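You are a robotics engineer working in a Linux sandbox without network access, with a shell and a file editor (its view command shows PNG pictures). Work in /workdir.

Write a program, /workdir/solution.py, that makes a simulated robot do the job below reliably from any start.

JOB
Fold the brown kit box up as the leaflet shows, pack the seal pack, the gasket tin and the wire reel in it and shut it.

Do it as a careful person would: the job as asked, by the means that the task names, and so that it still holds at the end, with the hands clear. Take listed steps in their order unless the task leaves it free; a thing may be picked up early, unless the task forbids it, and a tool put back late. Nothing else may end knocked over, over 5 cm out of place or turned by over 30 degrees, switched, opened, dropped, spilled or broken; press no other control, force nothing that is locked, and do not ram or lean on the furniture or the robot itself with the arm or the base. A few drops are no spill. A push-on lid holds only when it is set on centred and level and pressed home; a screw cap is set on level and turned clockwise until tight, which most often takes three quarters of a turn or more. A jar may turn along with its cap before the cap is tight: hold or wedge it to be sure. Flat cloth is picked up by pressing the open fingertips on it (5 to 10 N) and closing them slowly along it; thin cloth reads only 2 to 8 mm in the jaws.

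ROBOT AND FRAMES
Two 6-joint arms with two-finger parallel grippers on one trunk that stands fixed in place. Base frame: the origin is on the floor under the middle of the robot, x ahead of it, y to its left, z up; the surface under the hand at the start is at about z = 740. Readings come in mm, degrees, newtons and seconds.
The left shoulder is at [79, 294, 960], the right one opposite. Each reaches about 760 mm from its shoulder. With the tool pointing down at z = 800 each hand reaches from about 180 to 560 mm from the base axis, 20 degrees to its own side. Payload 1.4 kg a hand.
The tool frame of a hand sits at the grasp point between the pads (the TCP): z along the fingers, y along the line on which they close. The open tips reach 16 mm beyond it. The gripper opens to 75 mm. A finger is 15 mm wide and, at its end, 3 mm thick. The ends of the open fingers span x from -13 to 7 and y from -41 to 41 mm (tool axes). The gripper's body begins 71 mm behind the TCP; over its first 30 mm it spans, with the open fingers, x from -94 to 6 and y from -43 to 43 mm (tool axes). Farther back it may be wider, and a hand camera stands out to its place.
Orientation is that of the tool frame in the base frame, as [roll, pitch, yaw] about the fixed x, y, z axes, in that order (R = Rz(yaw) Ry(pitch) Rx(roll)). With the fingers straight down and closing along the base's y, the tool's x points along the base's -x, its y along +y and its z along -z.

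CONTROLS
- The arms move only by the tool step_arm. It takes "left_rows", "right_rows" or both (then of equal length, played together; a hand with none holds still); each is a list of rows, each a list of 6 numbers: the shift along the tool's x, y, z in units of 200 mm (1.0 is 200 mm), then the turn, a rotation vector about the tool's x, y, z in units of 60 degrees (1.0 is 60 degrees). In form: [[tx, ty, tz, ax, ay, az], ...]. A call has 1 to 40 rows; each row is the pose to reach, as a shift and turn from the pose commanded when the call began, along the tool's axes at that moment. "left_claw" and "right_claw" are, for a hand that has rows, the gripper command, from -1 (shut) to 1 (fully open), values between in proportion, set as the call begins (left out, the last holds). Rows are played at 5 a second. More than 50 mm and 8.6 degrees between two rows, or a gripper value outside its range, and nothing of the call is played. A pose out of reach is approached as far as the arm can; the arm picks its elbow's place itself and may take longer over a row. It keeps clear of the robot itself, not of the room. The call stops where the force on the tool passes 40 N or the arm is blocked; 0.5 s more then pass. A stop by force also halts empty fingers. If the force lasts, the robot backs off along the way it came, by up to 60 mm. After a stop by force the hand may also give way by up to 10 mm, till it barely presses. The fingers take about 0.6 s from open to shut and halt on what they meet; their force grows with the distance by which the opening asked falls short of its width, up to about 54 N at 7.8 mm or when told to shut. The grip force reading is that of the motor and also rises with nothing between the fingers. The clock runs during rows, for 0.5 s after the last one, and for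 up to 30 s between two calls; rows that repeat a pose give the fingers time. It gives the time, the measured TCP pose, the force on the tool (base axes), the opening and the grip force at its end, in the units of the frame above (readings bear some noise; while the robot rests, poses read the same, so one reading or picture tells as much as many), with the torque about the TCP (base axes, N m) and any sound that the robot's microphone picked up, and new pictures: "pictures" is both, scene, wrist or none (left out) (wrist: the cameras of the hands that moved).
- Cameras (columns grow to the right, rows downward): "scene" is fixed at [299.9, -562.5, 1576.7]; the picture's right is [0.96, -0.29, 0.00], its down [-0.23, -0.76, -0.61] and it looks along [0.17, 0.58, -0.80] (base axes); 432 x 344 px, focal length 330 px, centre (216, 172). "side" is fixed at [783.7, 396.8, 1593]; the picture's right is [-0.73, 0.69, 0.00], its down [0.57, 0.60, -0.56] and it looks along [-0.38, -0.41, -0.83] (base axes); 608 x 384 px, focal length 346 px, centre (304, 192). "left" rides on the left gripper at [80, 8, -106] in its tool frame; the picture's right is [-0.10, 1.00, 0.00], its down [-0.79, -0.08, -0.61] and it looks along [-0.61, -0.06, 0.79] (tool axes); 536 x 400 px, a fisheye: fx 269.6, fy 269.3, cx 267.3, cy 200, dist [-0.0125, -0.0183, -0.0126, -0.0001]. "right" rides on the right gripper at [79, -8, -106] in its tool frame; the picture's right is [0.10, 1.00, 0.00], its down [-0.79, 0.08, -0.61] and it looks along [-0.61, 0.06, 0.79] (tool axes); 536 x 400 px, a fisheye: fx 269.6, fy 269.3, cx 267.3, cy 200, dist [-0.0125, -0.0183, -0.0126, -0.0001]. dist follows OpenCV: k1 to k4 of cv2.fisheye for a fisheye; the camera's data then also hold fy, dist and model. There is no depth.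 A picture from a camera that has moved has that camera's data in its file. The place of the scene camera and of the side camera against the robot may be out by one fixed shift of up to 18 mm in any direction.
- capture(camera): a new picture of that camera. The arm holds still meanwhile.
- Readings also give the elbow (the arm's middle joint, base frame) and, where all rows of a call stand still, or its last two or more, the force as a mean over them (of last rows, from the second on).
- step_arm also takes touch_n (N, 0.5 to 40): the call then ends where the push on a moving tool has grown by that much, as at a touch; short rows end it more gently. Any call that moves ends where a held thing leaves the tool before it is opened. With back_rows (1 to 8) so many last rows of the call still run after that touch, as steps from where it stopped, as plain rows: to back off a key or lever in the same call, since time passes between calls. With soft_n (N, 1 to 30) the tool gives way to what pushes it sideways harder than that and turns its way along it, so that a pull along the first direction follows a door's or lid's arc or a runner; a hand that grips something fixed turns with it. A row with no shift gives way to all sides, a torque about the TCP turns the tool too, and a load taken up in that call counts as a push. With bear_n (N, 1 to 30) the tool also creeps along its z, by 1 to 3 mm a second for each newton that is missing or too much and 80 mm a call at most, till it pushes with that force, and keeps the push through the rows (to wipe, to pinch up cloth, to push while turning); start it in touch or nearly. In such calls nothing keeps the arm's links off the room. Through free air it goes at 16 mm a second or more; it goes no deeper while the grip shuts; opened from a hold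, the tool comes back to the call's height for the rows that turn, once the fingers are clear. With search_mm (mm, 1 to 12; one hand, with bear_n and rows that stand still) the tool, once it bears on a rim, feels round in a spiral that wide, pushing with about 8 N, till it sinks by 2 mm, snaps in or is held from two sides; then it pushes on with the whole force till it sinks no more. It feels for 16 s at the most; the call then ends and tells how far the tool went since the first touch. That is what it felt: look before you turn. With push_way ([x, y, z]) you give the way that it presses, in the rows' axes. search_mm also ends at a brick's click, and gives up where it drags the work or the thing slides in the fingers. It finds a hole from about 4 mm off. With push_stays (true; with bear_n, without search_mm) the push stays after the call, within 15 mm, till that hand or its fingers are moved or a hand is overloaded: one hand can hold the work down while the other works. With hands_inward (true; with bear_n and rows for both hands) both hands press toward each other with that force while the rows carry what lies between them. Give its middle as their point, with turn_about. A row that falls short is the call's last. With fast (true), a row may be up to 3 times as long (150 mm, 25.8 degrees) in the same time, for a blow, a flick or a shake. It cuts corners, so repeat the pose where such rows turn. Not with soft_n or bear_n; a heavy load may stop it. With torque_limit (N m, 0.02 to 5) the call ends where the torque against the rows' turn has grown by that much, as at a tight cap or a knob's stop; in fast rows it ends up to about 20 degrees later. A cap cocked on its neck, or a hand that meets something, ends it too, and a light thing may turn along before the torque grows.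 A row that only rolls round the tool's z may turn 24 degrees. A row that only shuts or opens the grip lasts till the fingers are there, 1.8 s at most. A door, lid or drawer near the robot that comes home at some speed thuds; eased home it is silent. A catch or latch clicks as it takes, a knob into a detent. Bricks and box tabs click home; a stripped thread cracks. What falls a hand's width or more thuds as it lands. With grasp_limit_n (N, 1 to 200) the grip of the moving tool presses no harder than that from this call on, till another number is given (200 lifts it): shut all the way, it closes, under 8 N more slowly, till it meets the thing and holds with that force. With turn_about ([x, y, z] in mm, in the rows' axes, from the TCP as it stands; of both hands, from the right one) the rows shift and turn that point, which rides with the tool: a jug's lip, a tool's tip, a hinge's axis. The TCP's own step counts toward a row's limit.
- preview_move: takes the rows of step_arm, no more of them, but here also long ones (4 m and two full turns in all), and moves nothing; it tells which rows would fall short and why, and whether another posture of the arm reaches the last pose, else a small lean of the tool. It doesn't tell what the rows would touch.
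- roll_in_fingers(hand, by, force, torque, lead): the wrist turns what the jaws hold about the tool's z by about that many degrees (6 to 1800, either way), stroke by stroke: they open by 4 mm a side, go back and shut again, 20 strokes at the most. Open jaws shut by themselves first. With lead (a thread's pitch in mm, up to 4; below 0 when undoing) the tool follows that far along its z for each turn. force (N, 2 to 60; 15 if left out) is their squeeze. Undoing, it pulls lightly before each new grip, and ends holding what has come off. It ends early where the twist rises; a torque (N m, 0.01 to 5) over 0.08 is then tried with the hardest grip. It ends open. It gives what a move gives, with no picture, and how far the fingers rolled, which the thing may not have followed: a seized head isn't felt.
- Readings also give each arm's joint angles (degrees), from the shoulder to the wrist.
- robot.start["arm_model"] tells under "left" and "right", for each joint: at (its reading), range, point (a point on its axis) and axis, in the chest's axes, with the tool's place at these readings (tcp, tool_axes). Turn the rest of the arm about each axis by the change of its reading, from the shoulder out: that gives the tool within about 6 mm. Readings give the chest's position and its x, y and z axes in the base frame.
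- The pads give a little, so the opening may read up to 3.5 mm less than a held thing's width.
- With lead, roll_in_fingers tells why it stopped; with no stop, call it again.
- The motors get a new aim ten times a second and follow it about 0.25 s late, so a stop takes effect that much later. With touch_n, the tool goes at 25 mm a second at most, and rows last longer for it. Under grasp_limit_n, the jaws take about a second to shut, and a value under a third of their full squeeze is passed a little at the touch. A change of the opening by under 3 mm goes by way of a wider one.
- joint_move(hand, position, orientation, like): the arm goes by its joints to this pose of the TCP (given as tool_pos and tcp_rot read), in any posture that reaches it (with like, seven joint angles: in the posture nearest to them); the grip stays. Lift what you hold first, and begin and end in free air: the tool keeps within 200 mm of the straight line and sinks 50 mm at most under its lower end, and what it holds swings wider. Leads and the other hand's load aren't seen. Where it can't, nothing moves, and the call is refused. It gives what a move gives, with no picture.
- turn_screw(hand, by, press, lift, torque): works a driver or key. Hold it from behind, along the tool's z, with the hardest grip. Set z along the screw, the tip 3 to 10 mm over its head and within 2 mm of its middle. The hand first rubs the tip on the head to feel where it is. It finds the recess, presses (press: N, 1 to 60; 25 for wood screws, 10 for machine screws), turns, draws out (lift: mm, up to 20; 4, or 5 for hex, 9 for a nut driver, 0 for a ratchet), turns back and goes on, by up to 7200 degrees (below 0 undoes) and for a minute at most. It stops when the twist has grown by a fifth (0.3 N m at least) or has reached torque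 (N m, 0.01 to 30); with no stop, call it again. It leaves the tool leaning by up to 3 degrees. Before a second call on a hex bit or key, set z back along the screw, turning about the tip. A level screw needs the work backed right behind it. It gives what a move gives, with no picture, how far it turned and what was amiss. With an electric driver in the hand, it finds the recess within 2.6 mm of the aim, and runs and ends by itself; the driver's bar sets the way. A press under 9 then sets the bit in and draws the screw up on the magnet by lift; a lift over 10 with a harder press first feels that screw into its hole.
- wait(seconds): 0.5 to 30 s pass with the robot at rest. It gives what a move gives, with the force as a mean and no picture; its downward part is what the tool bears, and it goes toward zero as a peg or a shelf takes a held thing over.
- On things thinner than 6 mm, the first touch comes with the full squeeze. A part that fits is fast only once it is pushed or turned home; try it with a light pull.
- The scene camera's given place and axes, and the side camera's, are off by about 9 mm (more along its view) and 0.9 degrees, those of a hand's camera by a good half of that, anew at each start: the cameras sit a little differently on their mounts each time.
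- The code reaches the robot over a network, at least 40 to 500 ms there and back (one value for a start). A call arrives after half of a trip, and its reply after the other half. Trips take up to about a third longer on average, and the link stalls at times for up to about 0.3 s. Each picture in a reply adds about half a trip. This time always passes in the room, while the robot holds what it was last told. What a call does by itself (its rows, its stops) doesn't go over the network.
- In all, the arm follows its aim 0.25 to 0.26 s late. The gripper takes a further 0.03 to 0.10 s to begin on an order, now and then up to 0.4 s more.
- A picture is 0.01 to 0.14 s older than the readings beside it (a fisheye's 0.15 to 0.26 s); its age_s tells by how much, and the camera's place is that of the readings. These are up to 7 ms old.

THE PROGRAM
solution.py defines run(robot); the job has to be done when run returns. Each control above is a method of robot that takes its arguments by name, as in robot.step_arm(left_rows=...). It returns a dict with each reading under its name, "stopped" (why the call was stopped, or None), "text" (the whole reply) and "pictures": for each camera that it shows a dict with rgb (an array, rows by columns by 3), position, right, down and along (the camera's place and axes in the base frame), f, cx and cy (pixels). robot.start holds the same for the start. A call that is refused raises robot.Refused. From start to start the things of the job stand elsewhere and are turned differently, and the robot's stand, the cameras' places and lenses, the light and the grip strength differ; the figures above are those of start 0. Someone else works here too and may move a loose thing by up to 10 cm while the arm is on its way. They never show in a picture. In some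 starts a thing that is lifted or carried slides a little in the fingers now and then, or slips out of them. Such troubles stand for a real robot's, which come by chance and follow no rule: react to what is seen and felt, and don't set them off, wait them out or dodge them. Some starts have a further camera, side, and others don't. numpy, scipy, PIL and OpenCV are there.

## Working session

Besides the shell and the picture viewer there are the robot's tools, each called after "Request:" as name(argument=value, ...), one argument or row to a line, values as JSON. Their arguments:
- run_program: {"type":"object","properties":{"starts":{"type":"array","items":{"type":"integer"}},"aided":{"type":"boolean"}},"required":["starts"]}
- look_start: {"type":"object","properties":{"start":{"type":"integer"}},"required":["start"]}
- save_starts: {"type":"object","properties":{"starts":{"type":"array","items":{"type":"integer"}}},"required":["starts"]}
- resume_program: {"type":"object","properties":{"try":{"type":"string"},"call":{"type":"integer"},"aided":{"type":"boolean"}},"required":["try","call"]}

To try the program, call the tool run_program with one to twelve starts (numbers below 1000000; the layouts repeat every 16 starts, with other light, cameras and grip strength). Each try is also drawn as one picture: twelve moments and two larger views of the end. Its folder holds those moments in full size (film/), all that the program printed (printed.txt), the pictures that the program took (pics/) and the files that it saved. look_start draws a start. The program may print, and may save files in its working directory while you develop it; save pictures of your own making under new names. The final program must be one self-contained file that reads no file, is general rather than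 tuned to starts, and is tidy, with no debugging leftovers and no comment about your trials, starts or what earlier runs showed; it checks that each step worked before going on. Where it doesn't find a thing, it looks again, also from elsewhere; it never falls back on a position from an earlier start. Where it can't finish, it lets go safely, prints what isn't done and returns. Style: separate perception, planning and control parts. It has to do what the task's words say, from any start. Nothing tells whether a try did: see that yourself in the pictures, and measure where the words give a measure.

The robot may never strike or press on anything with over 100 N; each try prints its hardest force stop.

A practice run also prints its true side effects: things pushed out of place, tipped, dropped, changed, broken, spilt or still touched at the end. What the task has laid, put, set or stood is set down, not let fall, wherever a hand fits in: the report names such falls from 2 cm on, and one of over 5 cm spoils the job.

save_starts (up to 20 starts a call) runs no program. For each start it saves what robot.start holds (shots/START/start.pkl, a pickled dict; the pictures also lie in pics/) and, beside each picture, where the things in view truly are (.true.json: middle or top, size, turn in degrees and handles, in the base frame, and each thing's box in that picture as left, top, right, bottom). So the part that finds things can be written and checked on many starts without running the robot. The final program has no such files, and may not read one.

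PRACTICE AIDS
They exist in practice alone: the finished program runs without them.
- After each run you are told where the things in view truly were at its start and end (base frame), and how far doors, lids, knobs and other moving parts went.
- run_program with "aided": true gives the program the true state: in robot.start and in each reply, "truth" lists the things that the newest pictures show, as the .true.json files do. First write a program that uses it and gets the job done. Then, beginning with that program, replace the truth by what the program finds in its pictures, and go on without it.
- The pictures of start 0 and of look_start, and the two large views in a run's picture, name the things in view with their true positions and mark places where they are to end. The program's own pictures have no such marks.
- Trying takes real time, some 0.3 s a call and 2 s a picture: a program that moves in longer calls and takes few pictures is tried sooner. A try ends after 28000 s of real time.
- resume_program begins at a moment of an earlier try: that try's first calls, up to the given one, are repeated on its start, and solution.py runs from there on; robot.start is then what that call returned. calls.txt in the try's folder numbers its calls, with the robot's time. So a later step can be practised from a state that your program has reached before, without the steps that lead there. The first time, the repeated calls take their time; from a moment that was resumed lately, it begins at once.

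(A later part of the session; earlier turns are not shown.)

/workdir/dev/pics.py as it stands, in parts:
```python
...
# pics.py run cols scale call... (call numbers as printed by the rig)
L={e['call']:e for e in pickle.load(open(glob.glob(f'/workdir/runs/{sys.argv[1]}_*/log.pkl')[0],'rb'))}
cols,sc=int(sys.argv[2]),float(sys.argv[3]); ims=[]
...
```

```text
truly, at the start (base frame, mm): brown kit box middle [325.0, -53.0, 741.0], turned -160.0 degrees; seal pack middle [272.0, 235.0, 750.0], turned 14.0 degrees; brown kit box inside top [325.0, -54.0, 743.0], turned -160.0 degrees; gasket tin middle [443.0, 264.0, 749.0], turned -27.0 degrees; wire reel middle [350.0, -468.0, 749.0], turned 81.0 degrees; brown kit box wall top middle [278.0, 73.0, 741.0], turned to -0.0 degrees (shut 90.0, open 0.0); brown kit box inner wall middle [269.0, 99.0, 741.0], turned to 0.0 degrees (shut 90.0, open 0.0); brown kit box front wall middle [288.0, 47.0, 741.0], turned to -0.0 degrees (shut 90.0, open 0.0); brown kit box back wall middle [361.0, -153.0, 741.0], turned to -0.0 degrees (shut 90.0, open 0.0); brown kit box left front ear middle [392.0, 86.0, 741.0], turned to -0.0 degrees (shut 90.0, open 0.0); brown kit box right back ear middle [257.0, -190.0, 741.0], turned to 0.0 degrees (shut 90.0, open 0.0); brown kit box right side middle [220.0, -91.0, 741.0], turned to 0.0 degrees (shut 90.0, open 0.0); brown kit box lid middle [396.0, -247.0, 741.0], turned to 0.0 degrees (shut 90.0, open 0.0); brown kit box left back ear middle [465.0, -114.0, 741.0], turned to 0.0 degrees (shut 90.0, open 0.0); brown kit box right front ear middle [183.0, 10.0, 741.0], turned to -0.0 degrees (shut 90.0, open 0.0); brown kit box right lid wing middle [302.0, -285.0, 741.0], turned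 to 0.0 degrees (shut 90.0, open 0.0)
truly, at the end (base frame, mm): brown kit box middle [411.0, 25.0, 741.0], turned 176.0 degrees; seal pack middle [382.0, 54.0, 753.0], turned -4.0 degrees; brown kit box inside top [411.0, 23.0, 743.0], turned 176.0 degrees; gasket tin middle [451.0, 52.0, 752.0], turned -52.0 degrees; brown kit box wall top middle [417.0, 103.0, 791.0], turned to 80.7 degrees (shut 90.0, open 0.0); brown kit box right front ear middle [359.0, 107.0, 766.0], turned to 89.6 degrees (shut 90.0, open 0.0); brown kit box front wall middle [417.0, 107.0, 766.0], turned to 89.5 degrees (shut 90.0, open 0.0); brown kit box inner wall middle [416.0, 100.0, 767.0], turned to 98.4 degrees (shut 90.0, open 0.0); scrap tray middle [380.0, 385.0, 752.0], turned -90.0 degrees; brown kit box lid flap middle [416.0, 95.0, 764.0], turned to 85.0 degrees (shut 90.0, open 0.0); brown kit box left front ear middle [474.0, 99.0, 766.0], turned to 89.6 degrees (shut 90.0, open 0.0); brown kit box back wall middle [405.0, -57.0, 766.0], turned to 87.6 degrees (shut 90.0, open 0.0); brown kit box right back ear middle [347.0, -49.0, 766.0], turned to 89.7 degrees (shut 90.0, open 0.0); brown kit box left back ear middle [465.0, -57.0, 766.0], turned to 89.7 degrees (shut 90.0, open 0.0); brown kit box lid middle [411.0, 18.0, 787.0], turned to 94.7 degrees (shut 90.0, open 0.0); brown kit box right side middle [325.0, 31.0, 766.0], turned to 89.7 degrees (shut 90.0, open 0.0)
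truly, parts that move: brown kit box wall top turns from 90 (shut) to 0 (open) degrees: -0 at the start, -0 to 96.5 on the way, 80.7 at the end; brown kit box inner wall turns from 90 (shut) to 0 (open) degrees: 0 at the start, 0 to 108.5 on the way, 98.4 at the end; brown kit box front wall turns from 90 (shut) to 0 (open) degrees: -0 at the start, -0.1 to 92.9 on the way, 89.5 at the end; brown kit box back wall turns from 90 (shut) to 0 (open) degrees: -0 at the start, -1.4 to 90.5 on the way, 87.6 at the end; brown kit box left front ear turns from 90 (shut) to 0 (open) degrees: -0 at the start, -3.1 to 148.5 on the way, 89.6 at the end; brown kit box right back ear turns from 90 (shut) to 0 (open) degrees: 0 at the start, -4.6 to 154.2 on the way, 89.7 at the end; brown kit box right side turns from 90 (shut) to 0 (open) degrees: 0 at the start, 0 to 136.8 on the way, 89.7 at the end; brown kit box lid turns from 90 (shut) to 0 (open) degrees: 0 at the start, 0 to 94.7 on the way, 94.7 at the end

start 60: the program ran to its end; ended at 1039 s after 394 calls; force stops 0; side effects: none; picture: runs/073_start60/film.png
truly, at the start (base frame, mm): brown kit box middle [424.0, 27.0, 741.0], turned -175.0 degrees; seal pack middle [353.0, 302.0, 750.0], turned 137.0 degrees; brown kit box inside top [425.0, 25.0, 743.0], turned -175.0 degrees; gasket tin middle [560.0, 323.0, 749.0], turned 17.0 degrees; wire reel middle [328.0, -396.0, 749.0], turned -145.0 degrees; brown kit box right back ear middle [322.0, -88.0, 741.0], turned to 0.0 degrees (shut 90.0, open 0.0); brown kit box inner wall middle [411.0, 188.0, 741.0], turned to 0.0 degrees (shut 90.0, open 0.0); brown kit box wall top middle [414.0, 160.0, 741.0], turned to -0.0 degrees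 (shut 90.0, open 0.0); brown kit box right lid wing middle [341.0, -191.0, 741.0], turned to 0.0 degrees (shut 90.0, open 0.0); brown kit box front wall middle [416.0, 133.0, 741.0], turned to -0.0 degrees (shut 90.0, open 0.0); brown kit box back wall middle [433.0, -79.0, 741.0], turned to -0.0 degrees (shut 90.0, open 0.0); brown kit box right side middle [314.0, 18.0, 741.0], turned to 0.0 degrees (shut 90.0, open 0.0); brown kit box right front ear middle [305.0, 125.0, 741.0], turned to -0.0 degrees (shut 90.0, open 0.0); brown kit box lid middle [441.0, -180.0, 741.0], turned to 0.0 degrees (shut 90.0, open 0.0); brown kit box left front ear middle [526.0, 143.0, 741.0], turned to -0.0 degrees (shut 90.0, open 0.0); scrap tray middle [430.0, 435.0, 752.0], turned -90.0 degrees
truly, at the end (base frame, mm): brown kit box middle [428.0, 41.0, 741.0], turned 177.0 degrees; brown kit box inside top [427.0, 39.0, 743.0], turned 177.0 degrees; wire reel middle [438.0, 2.0, 752.0], turned -169.0 degrees; brown kit box wall top middle [432.0, 119.0, 791.0], turned to 80.4 degrees (shut 90.0, open 0.0); brown kit box front wall middle [432.0, 122.0, 766.0], turned to 89.5 degrees (shut 90.0, open 0.0); brown kit box inner wall middle [431.0, 115.0, 767.0], turned to 98.6 degrees (shut 90.0, open 0.0); brown kit box lid flap middle [431.0, 111.0, 764.0], turned to 85.0 degrees (shut 90.0, open 0.0); brown kit box right side middle [341.0, 45.0, 766.0], turned to 89.7 degrees (shut 90.0, open 0.0); brown kit box lid middle [427.0, 34.0, 787.0], turned to 94.8 degrees (shut 90.0, open 0.0); brown kit box right lid wing middle [346.0, 40.0, 768.0], turned to 91.7 degrees (shut 90.0, open 0.0); scrap tray middle [430.0, 435.0, 752.0], turned -90.0 degrees; brown kit box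 back wall middle [423.0, -42.0, 766.0], turned to 87.7 degrees (shut 90.0, open 0.0); brown kit box right back ear middle [365.0, -34.0, 766.0], turned to 90.7 degrees (shut 90.0, open 0.0); brown kit box left back ear middle [483.0, -40.0, 766.0], turned to 90.2 degrees (shut 90.0, open 0.0); brown kit box left lid wing middle [509.0, 32.0, 768.0], turned to 90.9 degrees (shut 90.0, open 0.0); brown kit box left side middle [514.0, 36.0, 766.0], turned to 89.7 degrees (shut 90.0, open 0.0)
truly, parts that move: brown kit box right back ear turns from 90 (shut) to 0 (open) degrees: 0 at the start, -4.3 to 154.4 on the way, 90.7 at the end; brown kit box inner wall turns from 90 (shut) to 0 (open) degrees: 0 at the start, 0 to 107.3 on the way, 98.6 at the end; brown kit box wall top turns from 90 (shut) to 0 (open) degrees: -0 at the start, -0 to 94.6 on the way, 80.4 at the end; brown kit box right lid wing turns from 90 (shut) to 0 (open) degrees: 0 at the start, 0 to 155.3 on the way, 91.7 at the end; brown kit box front wall turns from 90 (shut) to 0 (open) degrees: -0 at the start, -0.1 to 93 on the way, 89.5 at the end; brown kit box back wall turns from 90 (shut) to 0 (open) degrees: -0 at the start, -1.4 to 90.5 on the way, 87.7 at the end; brown kit box right side turns from 90 (shut) to 0 (open) degrees: 0 at the start, 0 to 136.6 on the way, 89.7 at the end; brown kit box right front ear turns from 90 (shut) to 0 (open) degrees: -0 at the start, -4.4 to 146.3 on the way, 89.6 at the end

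start 61: the program ran to its end; ended at 1057 s after 417 calls; force stops 0; side effects: none; picture: runs/073_start61/film.png
truly, at the start (base frame, mm): brown kit box middle [422.0, 47.0, 741.0], turned 166.0 degrees; seal pack middle [370.0, 352.0, 750.0], turned 1.0 degrees; brown kit box inside top [421.0, 45.0, 743.0], turned 166.0 degrees; gasket tin middle [512.0, 305.0, 749.0], turned 82.0 degrees; wire reel middle [478.0, -500.0, 749.0], turned -43.0 degrees; brown kit box right lid wing middle [273.0, -133.0, 741.0], turned to 0.0 degrees (shut 90.0, open 0.0); brown kit box lid middle [372.0, -154.0, 741.0], turned to -0.0 degrees (shut 90.0, open 0.0); brown kit box right back ear middle [289.0, -29.0, 741.0], turned to 0.0 degrees (shut 90.0, open 0.0); brown kit box back wall middle [396.0, -56.0, 741.0], turned to -0.0 degrees (shut 90.0, open 0.0); brown kit box right front ear middle [340.0, 178.0, 741.0], turned to -0.0 degrees (shut 90.0, open 0.0); brown kit box right side middle [314.0, 74.0, 741.0], turned to -0.0 degrees (shut 90.0, open 0.0); brown kit box lid flap middle [349.0, -248.0, 741.0], turned to 0.0 degrees (shut 90.0, open 0.0); brown kit box left lid wing middle [469.0, -182.0, 741.0], turned to 0.0 degrees (shut 90.0, open 0.0); brown kit box left back ear middle [504.0, -82.0, 741.0], turned to 0.0 degrees (shut 90.0, open 0.0); brown kit box front wall middle [447.0, 150.0, 741.0], turned to -0.0 degrees (shut 90.0, open 0.0); brown kit box wall top middle [454.0, 177.0, 741.0], turned to -0.0 degrees (shut 90.0, open 0.0)
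truly, at the end (base frame, mm): brown kit box middle [425.0, 34.0, 741.0], turned 175.0 degrees; seal pack middle [394.0, 63.0, 753.0], turned -5.0 degrees; brown kit box inside top [425.0, 33.0, 743.0], turned 175.0 degrees; gasket tin middle [465.0, 64.0, 752.0], turned -3.0 degrees; brown kit box wall top middle [432.0, 113.0, 791.0], turned to 78.5 degrees (shut 90.0, open 0.0); brown kit box right front ear middle [374.0, 117.0, 766.0], turned to 89.6 degrees (shut 90.0, open 0.0); brown kit box front wall middle [432.0, 116.0, 766.0], turned to 89.5 degrees (shut 90.0, open 0.0); brown kit box inner wall middle [431.0, 109.0, 768.0], turned to 100.5 degrees (shut 90.0, open 0.0); brown kit box lid flap middle [431.0, 104.0, 764.0], turned to 85.0 degrees (shut 90.0, open 0.0); brown kit box left front ear middle [489.0, 108.0, 766.0], turned to 89.6 degrees (shut 90.0, open 0.0); brown kit box back wall middle [419.0, -48.0, 766.0], turned to 87.6 degrees (shut 90.0, open 0.0); brown kit box right side middle [339.0, 41.0, 766.0], turned to 89.8 degrees (shut 90.0, open 0.0); brown kit box right back ear middle [360.0, -39.0, 766.0], turned to 89.7 degrees (shut 90.0, open 0.0); brown kit box right lid wing middle [344.0, 36.0, 768.0], turned to 91.7 degrees (shut 90.0, open 0.0); brown kit box lid middle [425.0, 27.0, 787.0], turned to 94.7 degrees (shut 90.0, open 0.0); scrap tray middle [480.0, 435.0, 752.0], turned -90.0 degrees
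truly, parts that move: brown kit box right lid wing turns from 90 (shut) to 0 (open) degrees: 0 at the start, 0 to 155.4 on the way, 91.7 at the end; brown kit box lid turns from 90 (shut) to 0 (open) degrees: -0 at the start, -0 to 94.8 on the way, 94.7 at the end; brown kit box right back ear turns from 90 (shut) to 0 (open) degrees: 0 at the start, -1.7 to 155.2 on the way, 89.7 at the end; brown kit box back wall turns from 90 (shut) to 0 (open) degrees: -0 at the start, -1.5 to 90.5 on the way, 87.6 at the end; brown kit box right front ear turns from 90 (shut) to 0 (open) degrees: -0 at the start, -1.7 to 147.7 on the way, 89.6 at the end; brown kit box right side turns from 90 (shut) to 0 (open) degrees: -0 at the start, -0 to 135.2 on the way, 89.8 at the end; brown kit box lid flap turns from 90 (shut) to 0 (open) degrees: 0 at the start, -16.7 to 111 on the way, 85 at the end; brown kit box left lid wing turns from 90 (shut) to 0 (open) degrees: 0 at the start, 0 to 154 on the way, 91.3 at the end

start 62: the program ran to its end; ended at 1064 s after 434 calls; force stops 0; side effects: none; picture: runs/073_start62/film.png
truly, at the start (base frame, mm): brown kit box middle [472.0, -63.0, 741.0], turned 157.0 degrees; seal pack middle [557.0, 231.0, 750.0], turned -156.0 degrees; brown kit box inside top [471.0, -64.0, 743.0], turned 157.0 degrees; gasket tin middle [431.0, 255.0, 749.0], turned -125.0 degrees; wire reel middle [315.0, -421.0, 749.0], turned 131.0 degrees; diaphragm middle [370.0, 525.0, 751.0], turned -90.0 degrees; ring nut middle [325.0, 620.0, 748.0], turned -90.0 degrees; brown kit box right lid wing middle [296.0, -217.0, 741.0], turned to 0.0 degrees (shut 90.0, open 0.0); brown kit box right back ear middle [328.0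, -116.0, 741.0], turned to 0.0 degrees (shut 90.0, open 0.0); scrap tray middle [430.0, 385.0, 752.0], turned -90.0 degrees; torn diaphragm middle [500.0, 525.0, 751.0], turned -90.0 degrees; brown kit box lid middle [391.0, -253.0, 741.0], turned to 0.0 degrees (shut 90.0, open 0.0); brown kit box back wall middle [430.0, -160.0, 741.0], turned to -0.0 degrees (shut 90.0, open 0.0); brown kit box right side middle [369.0, -19.0, 741.0], turned to 0.0 degrees (shut 90.0, open 0.0); brown kit box lid flap middle [353.0, -342.0, 741.0], turned to 0.0 degrees (shut 90.0, open 0.0); bonnet middle [325.0, 790.0, 764.0], turned -90.0 degrees
truly, at the end (base frame, mm): brown kit box middle [417.0, 31.0, 741.0], turned 175.0 degrees; seal pack middle [386.0, 61.0, 753.0], turned 175.0 degrees; brown kit box inside top [417.0, 30.0, 743.0], turned 175.0 degrees; gasket tin middle [457.0, 60.0, 752.0], turned 50.0 degrees; wire reel middle [425.0, -11.0, 752.0], turned 46.0 degrees; brown kit box wall top middle [424.0, 109.0, 791.0], turned to 78.0 degrees (shut 90.0, open 0.0); brown kit box right front ear middle [367.0, 115.0, 766.0], turned to 89.6 degrees (shut 90.0, open 0.0); brown kit box front wall middle [424.0, 113.0, 766.0], turned to 89.6 degrees (shut 90.0, open 0.0); brown kit box inner wall middle [424.0, 106.0, 768.0], turned to 101.0 degrees (shut 90.0, open 0.0); brown kit box lid flap middle [423.0, 101.0, 764.0], turned to 85.0 degrees (shut 90.0, open 0.0); scrap tray middle [430.0, 385.0, 752.0], turned -90.0 degrees; brown kit box left front ear middle [481.0, 104.0, 766.0], turned to 89.6 degrees (shut 90.0, open 0.0); brown kit box back wall middle [410.0, -51.0, 766.0], turned to 87.6 degrees (shut 90.0, open 0.0); brown kit box right back ear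 middle [351.0, -41.0, 766.0], turned to 90.0 degrees (shut 90.0, open 0.0); brown kit box right side middle [331.0, 39.0, 766.0], turned to 89.7 degrees (shut 90.0, open 0.0); brown kit box lid middle [416.0, 24.0, 787.0], turned to 94.8 degrees (shut 90.0, open 0.0)
truly, parts that move: brown kit box right lid wing turns from 90 (shut) to 0 (open) degrees: 0 at the start, 0 to 154.2 on the way, 91.1 at the end; brown kit box right back ear turns from 90 (shut) to 0 (open) degrees: 0 at the start, -4.9 to 154.6 on the way, 90 at the end; brown kit box lid turns from 90 (shut) to 0 (open) degrees: 0 at the start, 0 to 94.8 on the way, 94.8 at the end; brown kit box back wall turns from 90 (shut) to 0 (open) degrees: -0 at the start, -0 to 90.5 on the way, 87.6 at the end; brown kit box right side turns from 90 (shut) to 0 (open) degrees: 0 at the start, 0 to 136.9 on the way, 89.7 at the end; brown kit box lid flap turns from 90 (shut) to 0 (open) degrees: 0 at the start, -15.5 to 112.9 on the way, 85 at the end; brown kit box left lid wing turns from 90 (shut) to 0 (open) degrees: 0 at the start, 0 to 156 on the way, 92.5 at the end; brown kit box right front ear turns from 90 (shut) to 0 (open) degrees: -0 at the start, -4.9 to 143.5 on the way, 89.6 at the end
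```

```bash
cd /workdir; mkdir -p old/src_073; cp src/* old/src_073/; cp solution.py old/solution_073.py; for d in runs/073_*; do echo $d $(wc -c < $d/printed.txt) $(ls $d/pics/*.png | wc -l); cat $d/printed.txt; done; ls runs/073_start60/pics | tail -14; tail -5 runs/073_start60/calls.txt
```

```text
runs/073_start51 0 76
runs/073_start52 0 74
runs/073_start53 0 80
runs/073_start54 0 74
runs/073_start55 0 73
runs/073_start56 0 81
runs/073_start57 0 73
runs/073_start58 0 86
runs/073_start59 0 78
runs/073_start60 0 71
runs/073_start61 0 75
runs/073_start62 0 77
402_left.json
402_left.png
404_right.json
404_right.png
416_left.json
416_left.png
418_left.json
418_left.png
419_right.json
419_right.png
445_left.json
445_left.png
446_right.json
446_right.png
390 1030.8 s step_arm
391 1032.8 s step_arm
392 1033.2 s capture
393 1034.0 s capture
394 1038.3 s step_arm
```

```bash
cd /workdir; cat > dev/sheet.py <<'EOF'
import sys,glob,cv2,numpy as np
# sheet.py RUN : last left-hand view before shutting and after it, per start
rows=[]
for d in sorted(glob.glob(f'runs/{sys.argv[1]}_*')):
    L=sorted(glob.glob(d+'/pics/*_left.png'))
    ims=[cv2.resize(cv2.imread(f)[20:330,60:480],(315,232)) for f in L[-2:]]
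    cv2.putText(ims[0],d.split('start')[1],(5,22),0,0.8,(0,0,255),2); rows.append(np.hstack(ims))
while len(rows)%3: rows.append(rows[0]*0)
cv2.imwrite('v/a.png',np.vstack([np.hstack(rows[k:k+3]) for k in range(0,len(rows),3)]))
EOF
python3 dev/sheet.py 073
```

```text
(no output)
```

View /workdir/v/a.png

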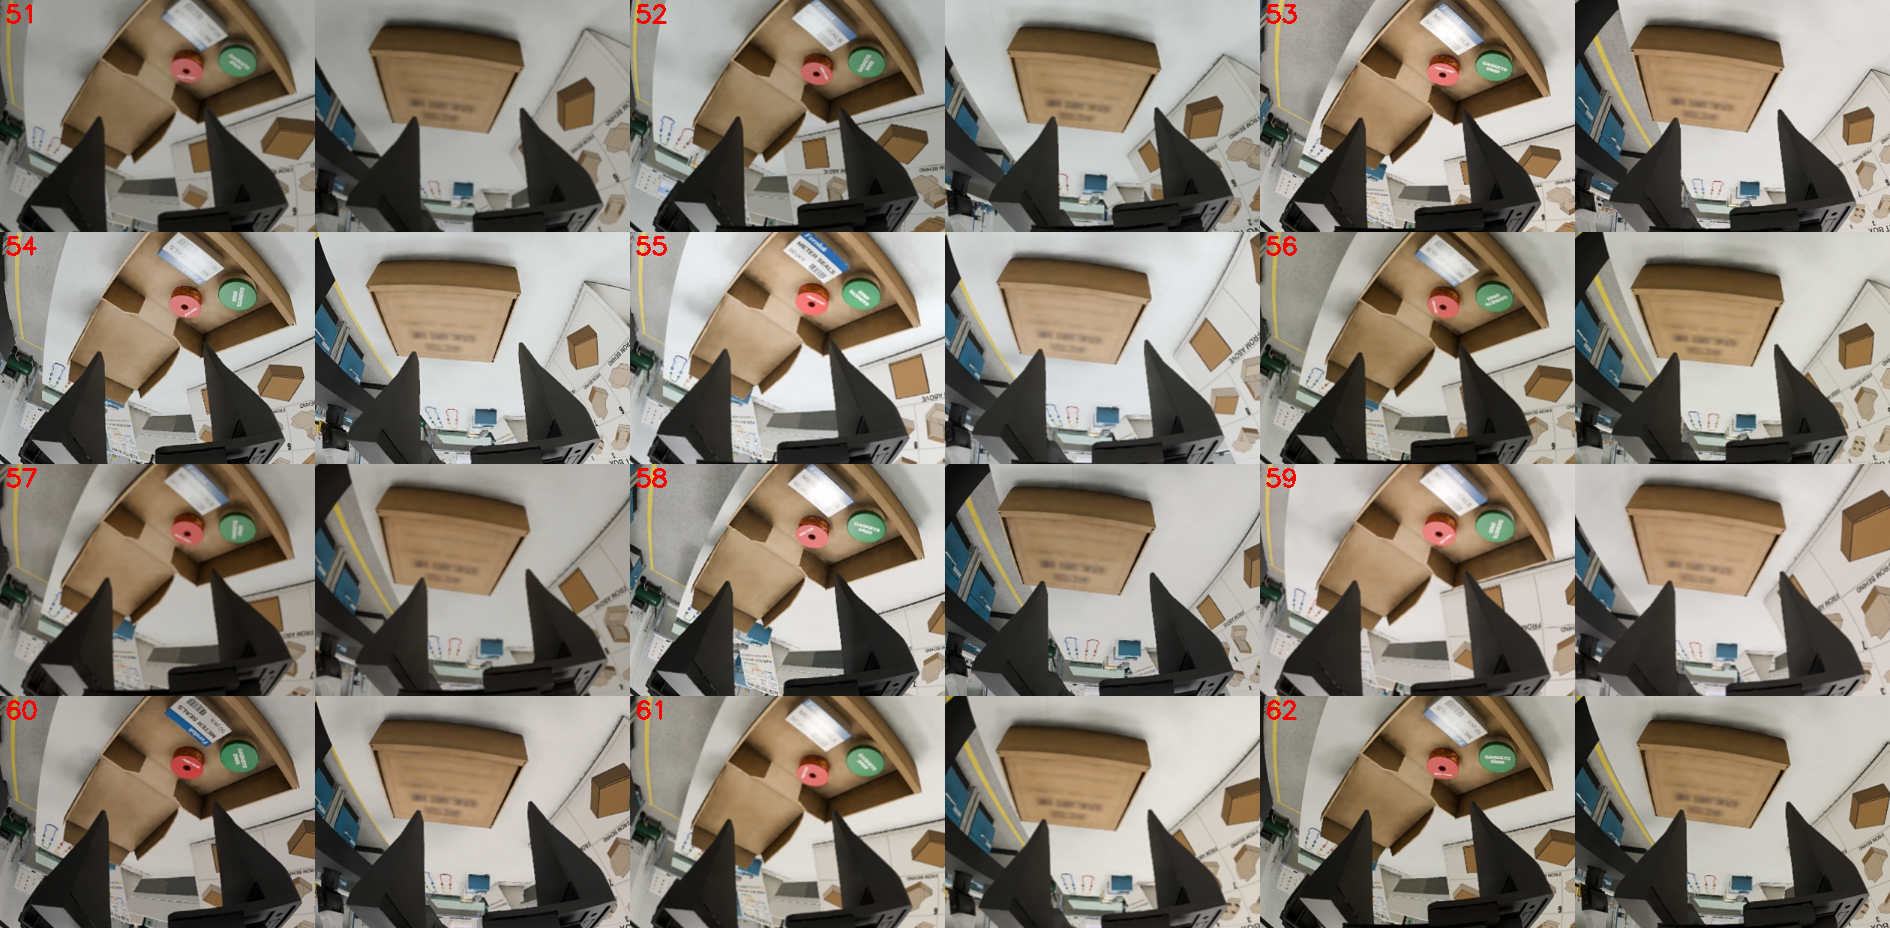

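```bash
cd /workdir
cat dev/lib.py; cat dev/e_flip.py; ls -la runs/063_start4 runs/063_start13 runs/063_start14 runs/061_start4 | grep -v "at_\|state_"; cat src/30_camera.py
```

```text
import glob
for f in sorted(glob.glob('/workdir/src/*.py'))+['/workdir/dev/rig.py']: exec(compile(open(f).read(),f,'exec'))
def start(i): return pickle.load(open(f'/workdir/shots/{i}/start.pkl','rb'))
KIN={h:Kinematics(start(12),h) for h in HANDS}; BOX=table_pose(430,20,0)
RT=Router(KIN)
def arm(h,T,w,B,q=None):
    k=KIN[h]; P=Push(B@T,B.R@T.force,T.point); q=k.joints_for(P,q); qc=q+k.strain(q,P); sp=hand_spheres(w)
    return q,RT.body(h,q,sp),RT.body(h,qc,sp)
def apart(L,R,B=BOX,wl=0,wr=0):
    a=arm('left',L,wl,B); b=arm('right',R,wr,B); return round(RT.apart(a[1],b[1])),round(RT.apart(a[2],b[2]))
def room(h,T,w,B,ang=None,fingers=False):
    q,b,bc=arm(h,T,w,B); RT.blocks=[]
    if ang is not None: RT.avoid(Box(dict(ang,x=B.p[0],y=B.p[1],yaw=to_rotvec(B.R)[2])),None,{})
    sp=hand_spheres(w); keep=np.r_[(sp[:,2]<-50)|fingers,np.ones(10,bool)]
    stand=(distance_to_block(bc[0],*RT.STAND)-bc[1]).min()
    return round(RT.room((b[0][keep],b[1][keep]))),round(stand),round((B@T).gap(KIN[h].chain(q)[0])[1])
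import json
def truth(i):
    T={}
    for f in glob.glob(f'/workdir/shots/{i}/**/*.true.json',recursive=True):
        d=json.load(open(f)); d=d if isinstance(d,list) else d['things']
        for t in d: T[t['name']]=t
    return T
def show(ims,cols,name='a'):
    from PIL import Image
    ims=[Image.fromarray(np.clip(i if i.ndim==3 else np.dstack([i]*3),0,255).astype(np.uint8)) for i in ims]
    W=max(i.width for i in ims); H=max(i.height for i in ims); M=Image.new('RGB',(W*cols,H*((len(ims)+cols-1)//cols)))
    for k,im in enumerate(ims): M.paste(im,(k%cols*W,k//cols*H))
    M.save(f'/workdir/v/{name}.png')
def log(run): return pickle.load(open(glob.glob(f'/workdir/runs/{run}_*/log.pkl')[0],'rb'))
def draw(cam,box,eye=None,reach=3):
    im=np.clip(cam.rgb,0,255).astype(np.uint8).copy(); c=Contour(cam,box,eye or cam.pose); o=c.offsets(cam,reach)
    for p,a,k in zip(c.pixels,c.contrast!=0,o):
        cv2.circle(im,(int(round(p[0]*4)),int(round(p[1]*4))),4,((0,80,255) if a else (0,200,0)) if abs(k)<1.6 else (255,0,0),-1,cv2.LINE_AA,2)
    return im
def cardim(cam): return np.dstack([(cam.card+1)*127]*2+[np.where(cam.clear>0,(cam.card+1)*127,120)])
def rd(run,name='log'): return loads(open(f'/workdir/runs/{run}/{name}.pkl','rb').read())
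def cam_of(e,eyes=None):
    if eyes: return eyes.develop(e['shot'])
    c=Camera(e['shot'].picture,e['pose'],e['white'],e['tint']); ce,ra=e['shot'].robot; k=np.linalg.norm(ce-c.pose.p,axis=1)>ra+25; c.robot=ce[k],ra[k]; return c
def true_to_mine(run):
    eyes=rd(run,'state_b'); L=rd(run); e,b,m=_cal(eyes.arms.kinematics,eyes.groups); return eyes,L,b.pose@Box(L[-1]['box']).pose.inverse()
def ins_cams(run,cache={}):
    if run not in cache: cache[run]=rd(run),rd(run,'ins')
    L,I=cache[run]; return [(i,[cam_of(L[k]) for k in i['shots']],L[i['shots'][-1]]['call']) for i in I]
def run(robot):
    steps=Job.steps
    def experiment(job):
        A=job.arms; S=job.scene; r=A.robot; out=[]
        def flip(hand,p,h0,h1,w):
            m=1 if hand=='left' else -1
            def at(lean,z): return hand_pose(Pose(p),(0,0,z),turn(X,m*lean)@-Z,turn(X,m*lean)@(m*Y),(0,0,6))
            a=-42
            A.travel({hand:at(a,h0/2+60),other_hand(hand):None},{hand:75})
            A.follow({hand:[at(a,h0/2+2)]},step=12,hold=2); A.follow({hand:[at(a,h0/2+2)]},{hand:0},hold=5,grasp_limit_n=40)
            say('grip',A.opening(hand))
            A.follow({hand:[at(a,45),at(0,45),at(a+80,45),at(a+80,h1/2+2)]},step=10,hold=2)
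            A.follow({hand:[at(a+80,h1/2+2)]},{hand:75},hold=3,grasp_limit_n=200); A.follow({hand:[at(a+80,110)]},step=15)
        def look(item,p,tag):
            hand=hand_for(Pose(p)); n=len(LOG)
            for d in ((0,0,0),(50,-40*np.sign(p[1]),0)): S.eyes.tour([{hand:item_view(Pose(p+d)),other_hand(hand):None}])
            S.eyes.tour([{hand:survey_views()[0][hand]}])
            out.append((item.name,tag,p,list(range(n,len(LOG))),r.truth[item.name])); say(out[-1])
            open('out.pkl','wb').write(dumps((out,S)))
        for item in ITEMS:
          try:
            p=S.places[item].p; hand=hand_for(S.places[item]); long=int(S.box['y']*10)%2
            if not is_round(item):
                job.packer.move(item,[table_pose(p[0],p[1],y) for y in ((0,180) if long else (90,-90))],20); p=S.places[item].p
            look(item,p,'up')
            h=item.width if is_round(item) or long else item.length
            flip(hand,p,item.height,h,0); look(item,p,'side')
            flip(hand,p,h,item.height,0); look(item,p,'down')
          except Mishap: A.let_go()
    Job.steps=lambda s: steps(s)[:3]+[('exp',lambda: experiment(s))]
    dev_run(robot)
runs/061_start4:
total 53268
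drwxr-xr-x   2 agent agent    4096 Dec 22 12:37 .
drwxr-xr-x 151 agent agent    4096 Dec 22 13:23 ..
-rw-r--r--   1 agent agent    8513 Jan  1  1970 calls.txt
-rw-r--r--   1 agent agent    4164 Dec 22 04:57 dev.txt
-rw-r--r--   1 agent agent 1417433 Jan  1  1970 film.png
-rw-r--r--   1 agent agent   64874 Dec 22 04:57 ins.pkl
-rw-r--r--   1 agent agent      11 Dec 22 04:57 printed.txt
-rw-r--r--   1 agent agent  114348 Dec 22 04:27 solution.py
-rw-r--r--   1 agent agent 4458842 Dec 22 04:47 trace.pkl

runs/063_start13:
total 46608
drwxr-xr-x   2 agent agent     4096 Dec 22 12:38 .
drwxr-xr-x 151 agent agent     4096 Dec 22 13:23 ..
-rw-r--r--   1 agent agent     3052 Jan  1  1970 calls.txt
-rw-r--r--   1 agent agent     2504 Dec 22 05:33 dev.txt
-rw-r--r--   1 agent agent  1324937 Jan  1  1970 film.png
-rw-r--r--   1 agent agent    12234 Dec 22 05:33 ins.pkl
-rw-r--r--   1 agent agent 34570271 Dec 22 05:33 log.pkl
-rw-r--r--   1 agent agent  1666167 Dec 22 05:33 out.pkl
-rw-r--r--   1 agent agent       10 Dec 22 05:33 printed.txt
-rw-r--r--   1 agent agent   116231 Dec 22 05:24 solution.py

runs/063_start14:
total 49116
drwxr-xr-x   2 agent agent     4096 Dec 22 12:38 .
drwxr-xr-x 151 agent agent     4096 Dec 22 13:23 ..
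-rw-r--r--   1 agent agent     3589 Jan  1  1970 calls.txt
-rw-r--r--   1 agent agent     2647 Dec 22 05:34 dev.txt
-rw-r--r--   1 agent agent  1282693 Jan  1  1970 film.png
-rw-r--r--   1 agent agent    12234 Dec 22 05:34 ins.pkl
-rw-r--r--   1 agent agent 37179813 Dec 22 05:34 log.pkl
-rw-r--r--   1 agent agent  1665394 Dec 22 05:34 out.pkl
-rw-r--r--   1 agent agent       10 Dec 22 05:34 printed.txt
-rw-r--r--   1 agent agent   116231 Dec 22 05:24 solution.py

runs/063_start4:
total 42984
drwxr-xr-x   2 agent agent     4096 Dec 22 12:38 .
drwxr-xr-x 151 agent agent     4096 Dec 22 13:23 ..
-rw-r--r--   1 agent agent     3275 Jan  1  1970 calls.txt
-rw-r--r--   1 agent agent     2713 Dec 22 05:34 dev.txt
-rw-r--r--   1 agent agent  1299548 Jan  1  1970 film.png
-rw-r--r--   1 agent agent     6303 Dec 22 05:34 ins.pkl
-rw-r--r--   1 agent agent 32561183 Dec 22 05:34 log.pkl
-rw-r--r--   1 agent agent  1661944 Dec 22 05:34 out.pkl
-rw-r--r--   1 agent agent       10 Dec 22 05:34 printed.txt
-rw-r--r--   1 agent agent   116231 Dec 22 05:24 solution.py

# ---------------------------------------------------------------- perception

class Camera:
    """A picture with its lens and its place. Colours are balanced, so that the table is grey."""

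    def __init__(self, picture, pose=None, white=(1, 1, 1), card_tint=0.3):
        self.rgb = (picture["rgb"] / np.asarray(white)).astype(np.float32)
        self.card_tint = card_tint
        self.robot = np.zeros((0, 3)), np.zeros(0)
        axes = np.column_stack([picture["right"], picture["down"], picture["along"]])
        self.pose = pose or Pose(picture["position"], Rotation.from_matrix(axes).as_matrix())
        self.focal = vec(picture["f"], picture.get("fy", picture["f"]))
        self.centre = vec(picture["cx"], picture["cy"])
        self.fisheye = picture["dist"] if picture.get("model") == "fisheye" else None

    @cached_property
    def tints(self):
        """Per pixel: the logarithms of red over blue and of red over green."""
        logs = np.log(cv2.GaussianBlur(self.rgb, (0, 0), 0.7) + 6)
        return logs[..., :1] - logs[..., :0:-1]

    @cached_property
    def card(self):
        """Per pixel: from 1 on brown card to -1 on anything else."""
        warm, red = self.tints[..., 0], self.tints[..., 1]
        shade = np.log(np.maximum(0.8 * np.percentile(self.brightness, 92) / (self.brightness + 6), 1))
        brown = np.minimum((warm - 0.2 * shade) / self.card_tint, 1)
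        brown *= np.clip(2.5 - np.abs(red - 0.42 * warm) / (0.04 + 0.1 * np.abs(warm)), 0, 1)
        return np.clip((brown - 0.5) / 0.4, -1, 1).astype(np.float32)

    @cached_property
    def brightness(self):
        return cv2.GaussianBlur(self.rgb, (0, 0), 0.7).max(-1)

    @cached_property
    def darkness(self):
        """Per pixel: the logarithm of how much darker it is than card that lies flat."""
        lit = self.brightness[self.card > 0.5]
        return np.log((np.percentile(lit, 75) if len(lit) else 150) / (self.brightness + 3)).astype(np.float32)

    @cached_property
    def clear(self):
        """Per pixel: 1, or 0 where it is too dark to tell what is there."""
        return ((self.brightness > 0.28 * np.percentile(self.brightness, 92)) | (self.card > 0.5)).astype(np.float32)

    def _stretch(self, angle):
        k, a2 = self.fisheye, angle * angle
        return 1 + a2 * (k[0] + a2 * (k[1] + a2 * (k[2] + a2 * k[3])))

    def project(self, points, pose=None):
        pose = pose or self.pose
        local = (points - pose.p) @ pose.R
        if self.fisheye is None:
            return local[..., :2] / np.maximum(local[..., 2:], 1e-3) * self.focal + self.centre
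        radius = np.hypot(local[..., 0], local[..., 1]) + 1e-9
        angle = np.minimum(np.arctan2(radius, local[..., 2]), 1.35)
        return local[..., :2] * (angle * self._stretch(angle) / radius)[..., None] * self.focal + self.centre

    def local_rays(self, pixels):
        m = (np.asarray(pixels, float) - self.centre) / self.focal
        radius = np.linalg.norm(m, axis=-1) + 1e-9
        angle = np.arctan(radius)
        if self.fisheye is not None:
            for _ in range(12):
                angle = np.minimum(radius / self._stretch(angle), 1.4)
        return np.concatenate([m * (np.sin(angle) / radius)[..., None], np.cos(angle)[..., None]], -1)

    def on_level(self, pixels, z):
        rays = self.local_rays(pixels) @ self.pose.R.T
        return self.pose.p + rays * ((z - self.pose.p[2]) / rays[..., 2])[..., None]

    def sees(self, pixels, margin=6):
        rows, columns = self.rgb.shape[:2]
        inside = ((pixels > margin) & (pixels < (columns - margin, rows - margin))).all(-1)
        if self.fisheye is not None:
            inside &= np.linalg.norm(pixels - self.centre, axis=-1) < 260 - margin
        return inside

    def shows(self, points):
        """Which points lie in the picture with no part of the robot before them."""
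        rays = points - self.pose.p
        lengths = np.linalg.norm(rays, axis=-1, keepdims=True)
        centres = self.robot[0] - self.pose.p
        along = np.clip((rays / lengths) @ centres.T, 0, lengths)
        nearest = (centres ** 2).sum(1) - 2 * along * ((rays / lengths) @ centres.T) + along ** 2
        return self.sees(self.project(points)) & (nearest > self.robot[1] ** 2).all(-1)

    def from_above(self, image, points, unseen=0):
        """An image's values where it shows these points."""
        pixels = self.project(points)
        values = sample(image, pixels)
        values[~self.sees(pixels)] = unseen
        return values


def ramp(values, low, high):
    return np.clip((values - low) / (high - low), 0, 1).astype(np.float32)


def level_grid(xs, ys, height):
    return np.stack(np.broadcast_arrays(xs[:, None], ys, TABLE_Z + height), -1)


def white_of(cameras):
    """The colour cast of one camera, from the table in its pictures; overexposed spots count last."""
    grid = level_grid(np.arange(360, 580, 5), np.arange(-500, 400, 5), 0).reshape(-1, 3)
    colours = []
    for camera in cameras:
        seen = camera.from_above(camera.rgb, grid)
        seen = seen[seen.min(1) > 0.65 * np.percentile(seen.min(1), 90)]
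        logs = np.log(seen / seen.mean(1, keepdims=True))
        typical = np.median(logs[seen.min(1) >= np.percentile(seen.min(1), 75)], 0)
        colours.append(seen[np.abs(logs - typical).max(1) < 0.05])
    colours = np.vstack(colours)
    unclipped = colours[colours.max(1) < 250]
    colours = unclipped if len(unclipped) > 100 else colours
    return np.median(colours / colours.mean(1, keepdims=True), 0)


def sample(image, pixels):
    """Interpolated values of an image at an array of pixel positions."""
    flat = pixels.reshape(-1, 2).astype(np.float32)
    grid = np.vstack([flat, np.zeros((1024 - len(flat) % 1024, 2), np.float32)]).reshape(-1, 1024, 2)
    values = cv2.remap(image, grid[..., 0], grid[..., 1], cv2.INTER_LINEAR)
    return values.reshape((-1,) + image.shape[2:])[:len(flat)].reshape(pixels.shape[:-1] + image.shape[2:])


FINGERTIPS = np.array([[5.5, -39, 16], [5.5, 39, 16]])


def find_fingertip(brightness, near):
    """Pixel of the point of a dark finger that reaches up the picture, or None."""
    x0, y0 = int(near[0]) - 32, int(near[1]) - 30
    window = cv2.resize(brightness[y0:y0 + 72, x0:x0 + 64], None, fx=4, fy=4, interpolation=cv2.INTER_CUBIC)
    dark = np.percentile(window[-40:], 10)
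    labels = cv2.connectedComponents((window < dark + 35).astype(np.uint8))[1]
    if not labels[-1].any():
        return None
    ys, xs = np.nonzero(labels == np.bincount(labels[-1][labels[-1] > 0]).argmax())
    top = ys.min()
    column = xs[ys == top][0]
    if top < 12 or top > 240 or column < 10:
        return None
    behind = np.median(window[max(0, top - 24):top - 6, column - 10:column + 10])
    labels = cv2.connectedComponents((window[top - 10:top + 30] < (dark + behind) / 2).astype(np.uint8))[1]
    label = labels[-1, int(xs[ys == top + 29].mean())]
    ys, xs = np.nonzero(labels == label)
    if label == 0 or behind < dark + 50 or np.ptp(xs) > 70:
        return None
    return vec(x0 + (xs[ys < ys.min() + 8].mean() + 0.5) / 4 - 0.5, y0 + (top - 10 + ys.min()) / 4 - 0.5)


def locate_tool(cameras, mount):
    """The tool's pose in the frame of its camera, from the open fingertips in its pictures."""
    camera, tips = cameras[0], []
    for near in camera.project(FINGERTIPS, mount):
        found = [find_fingertip(c.rgb.max(-1), near) for c in cameras]
        found = [pixel for pixel in found if pixel is not None]
        if not found:
            return None
        tips.append(np.median(found, 0))

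    def misfit(d):
        return np.r_[(camera.project(FINGERTIPS, mount @ small_pose(d)) - tips).ravel() / 0.3, d[:3] / 6, d[3:] / 0.5]

    return (mount @ small_pose(least_squares(misfit, np.zeros(6)).x)).inverse()
```

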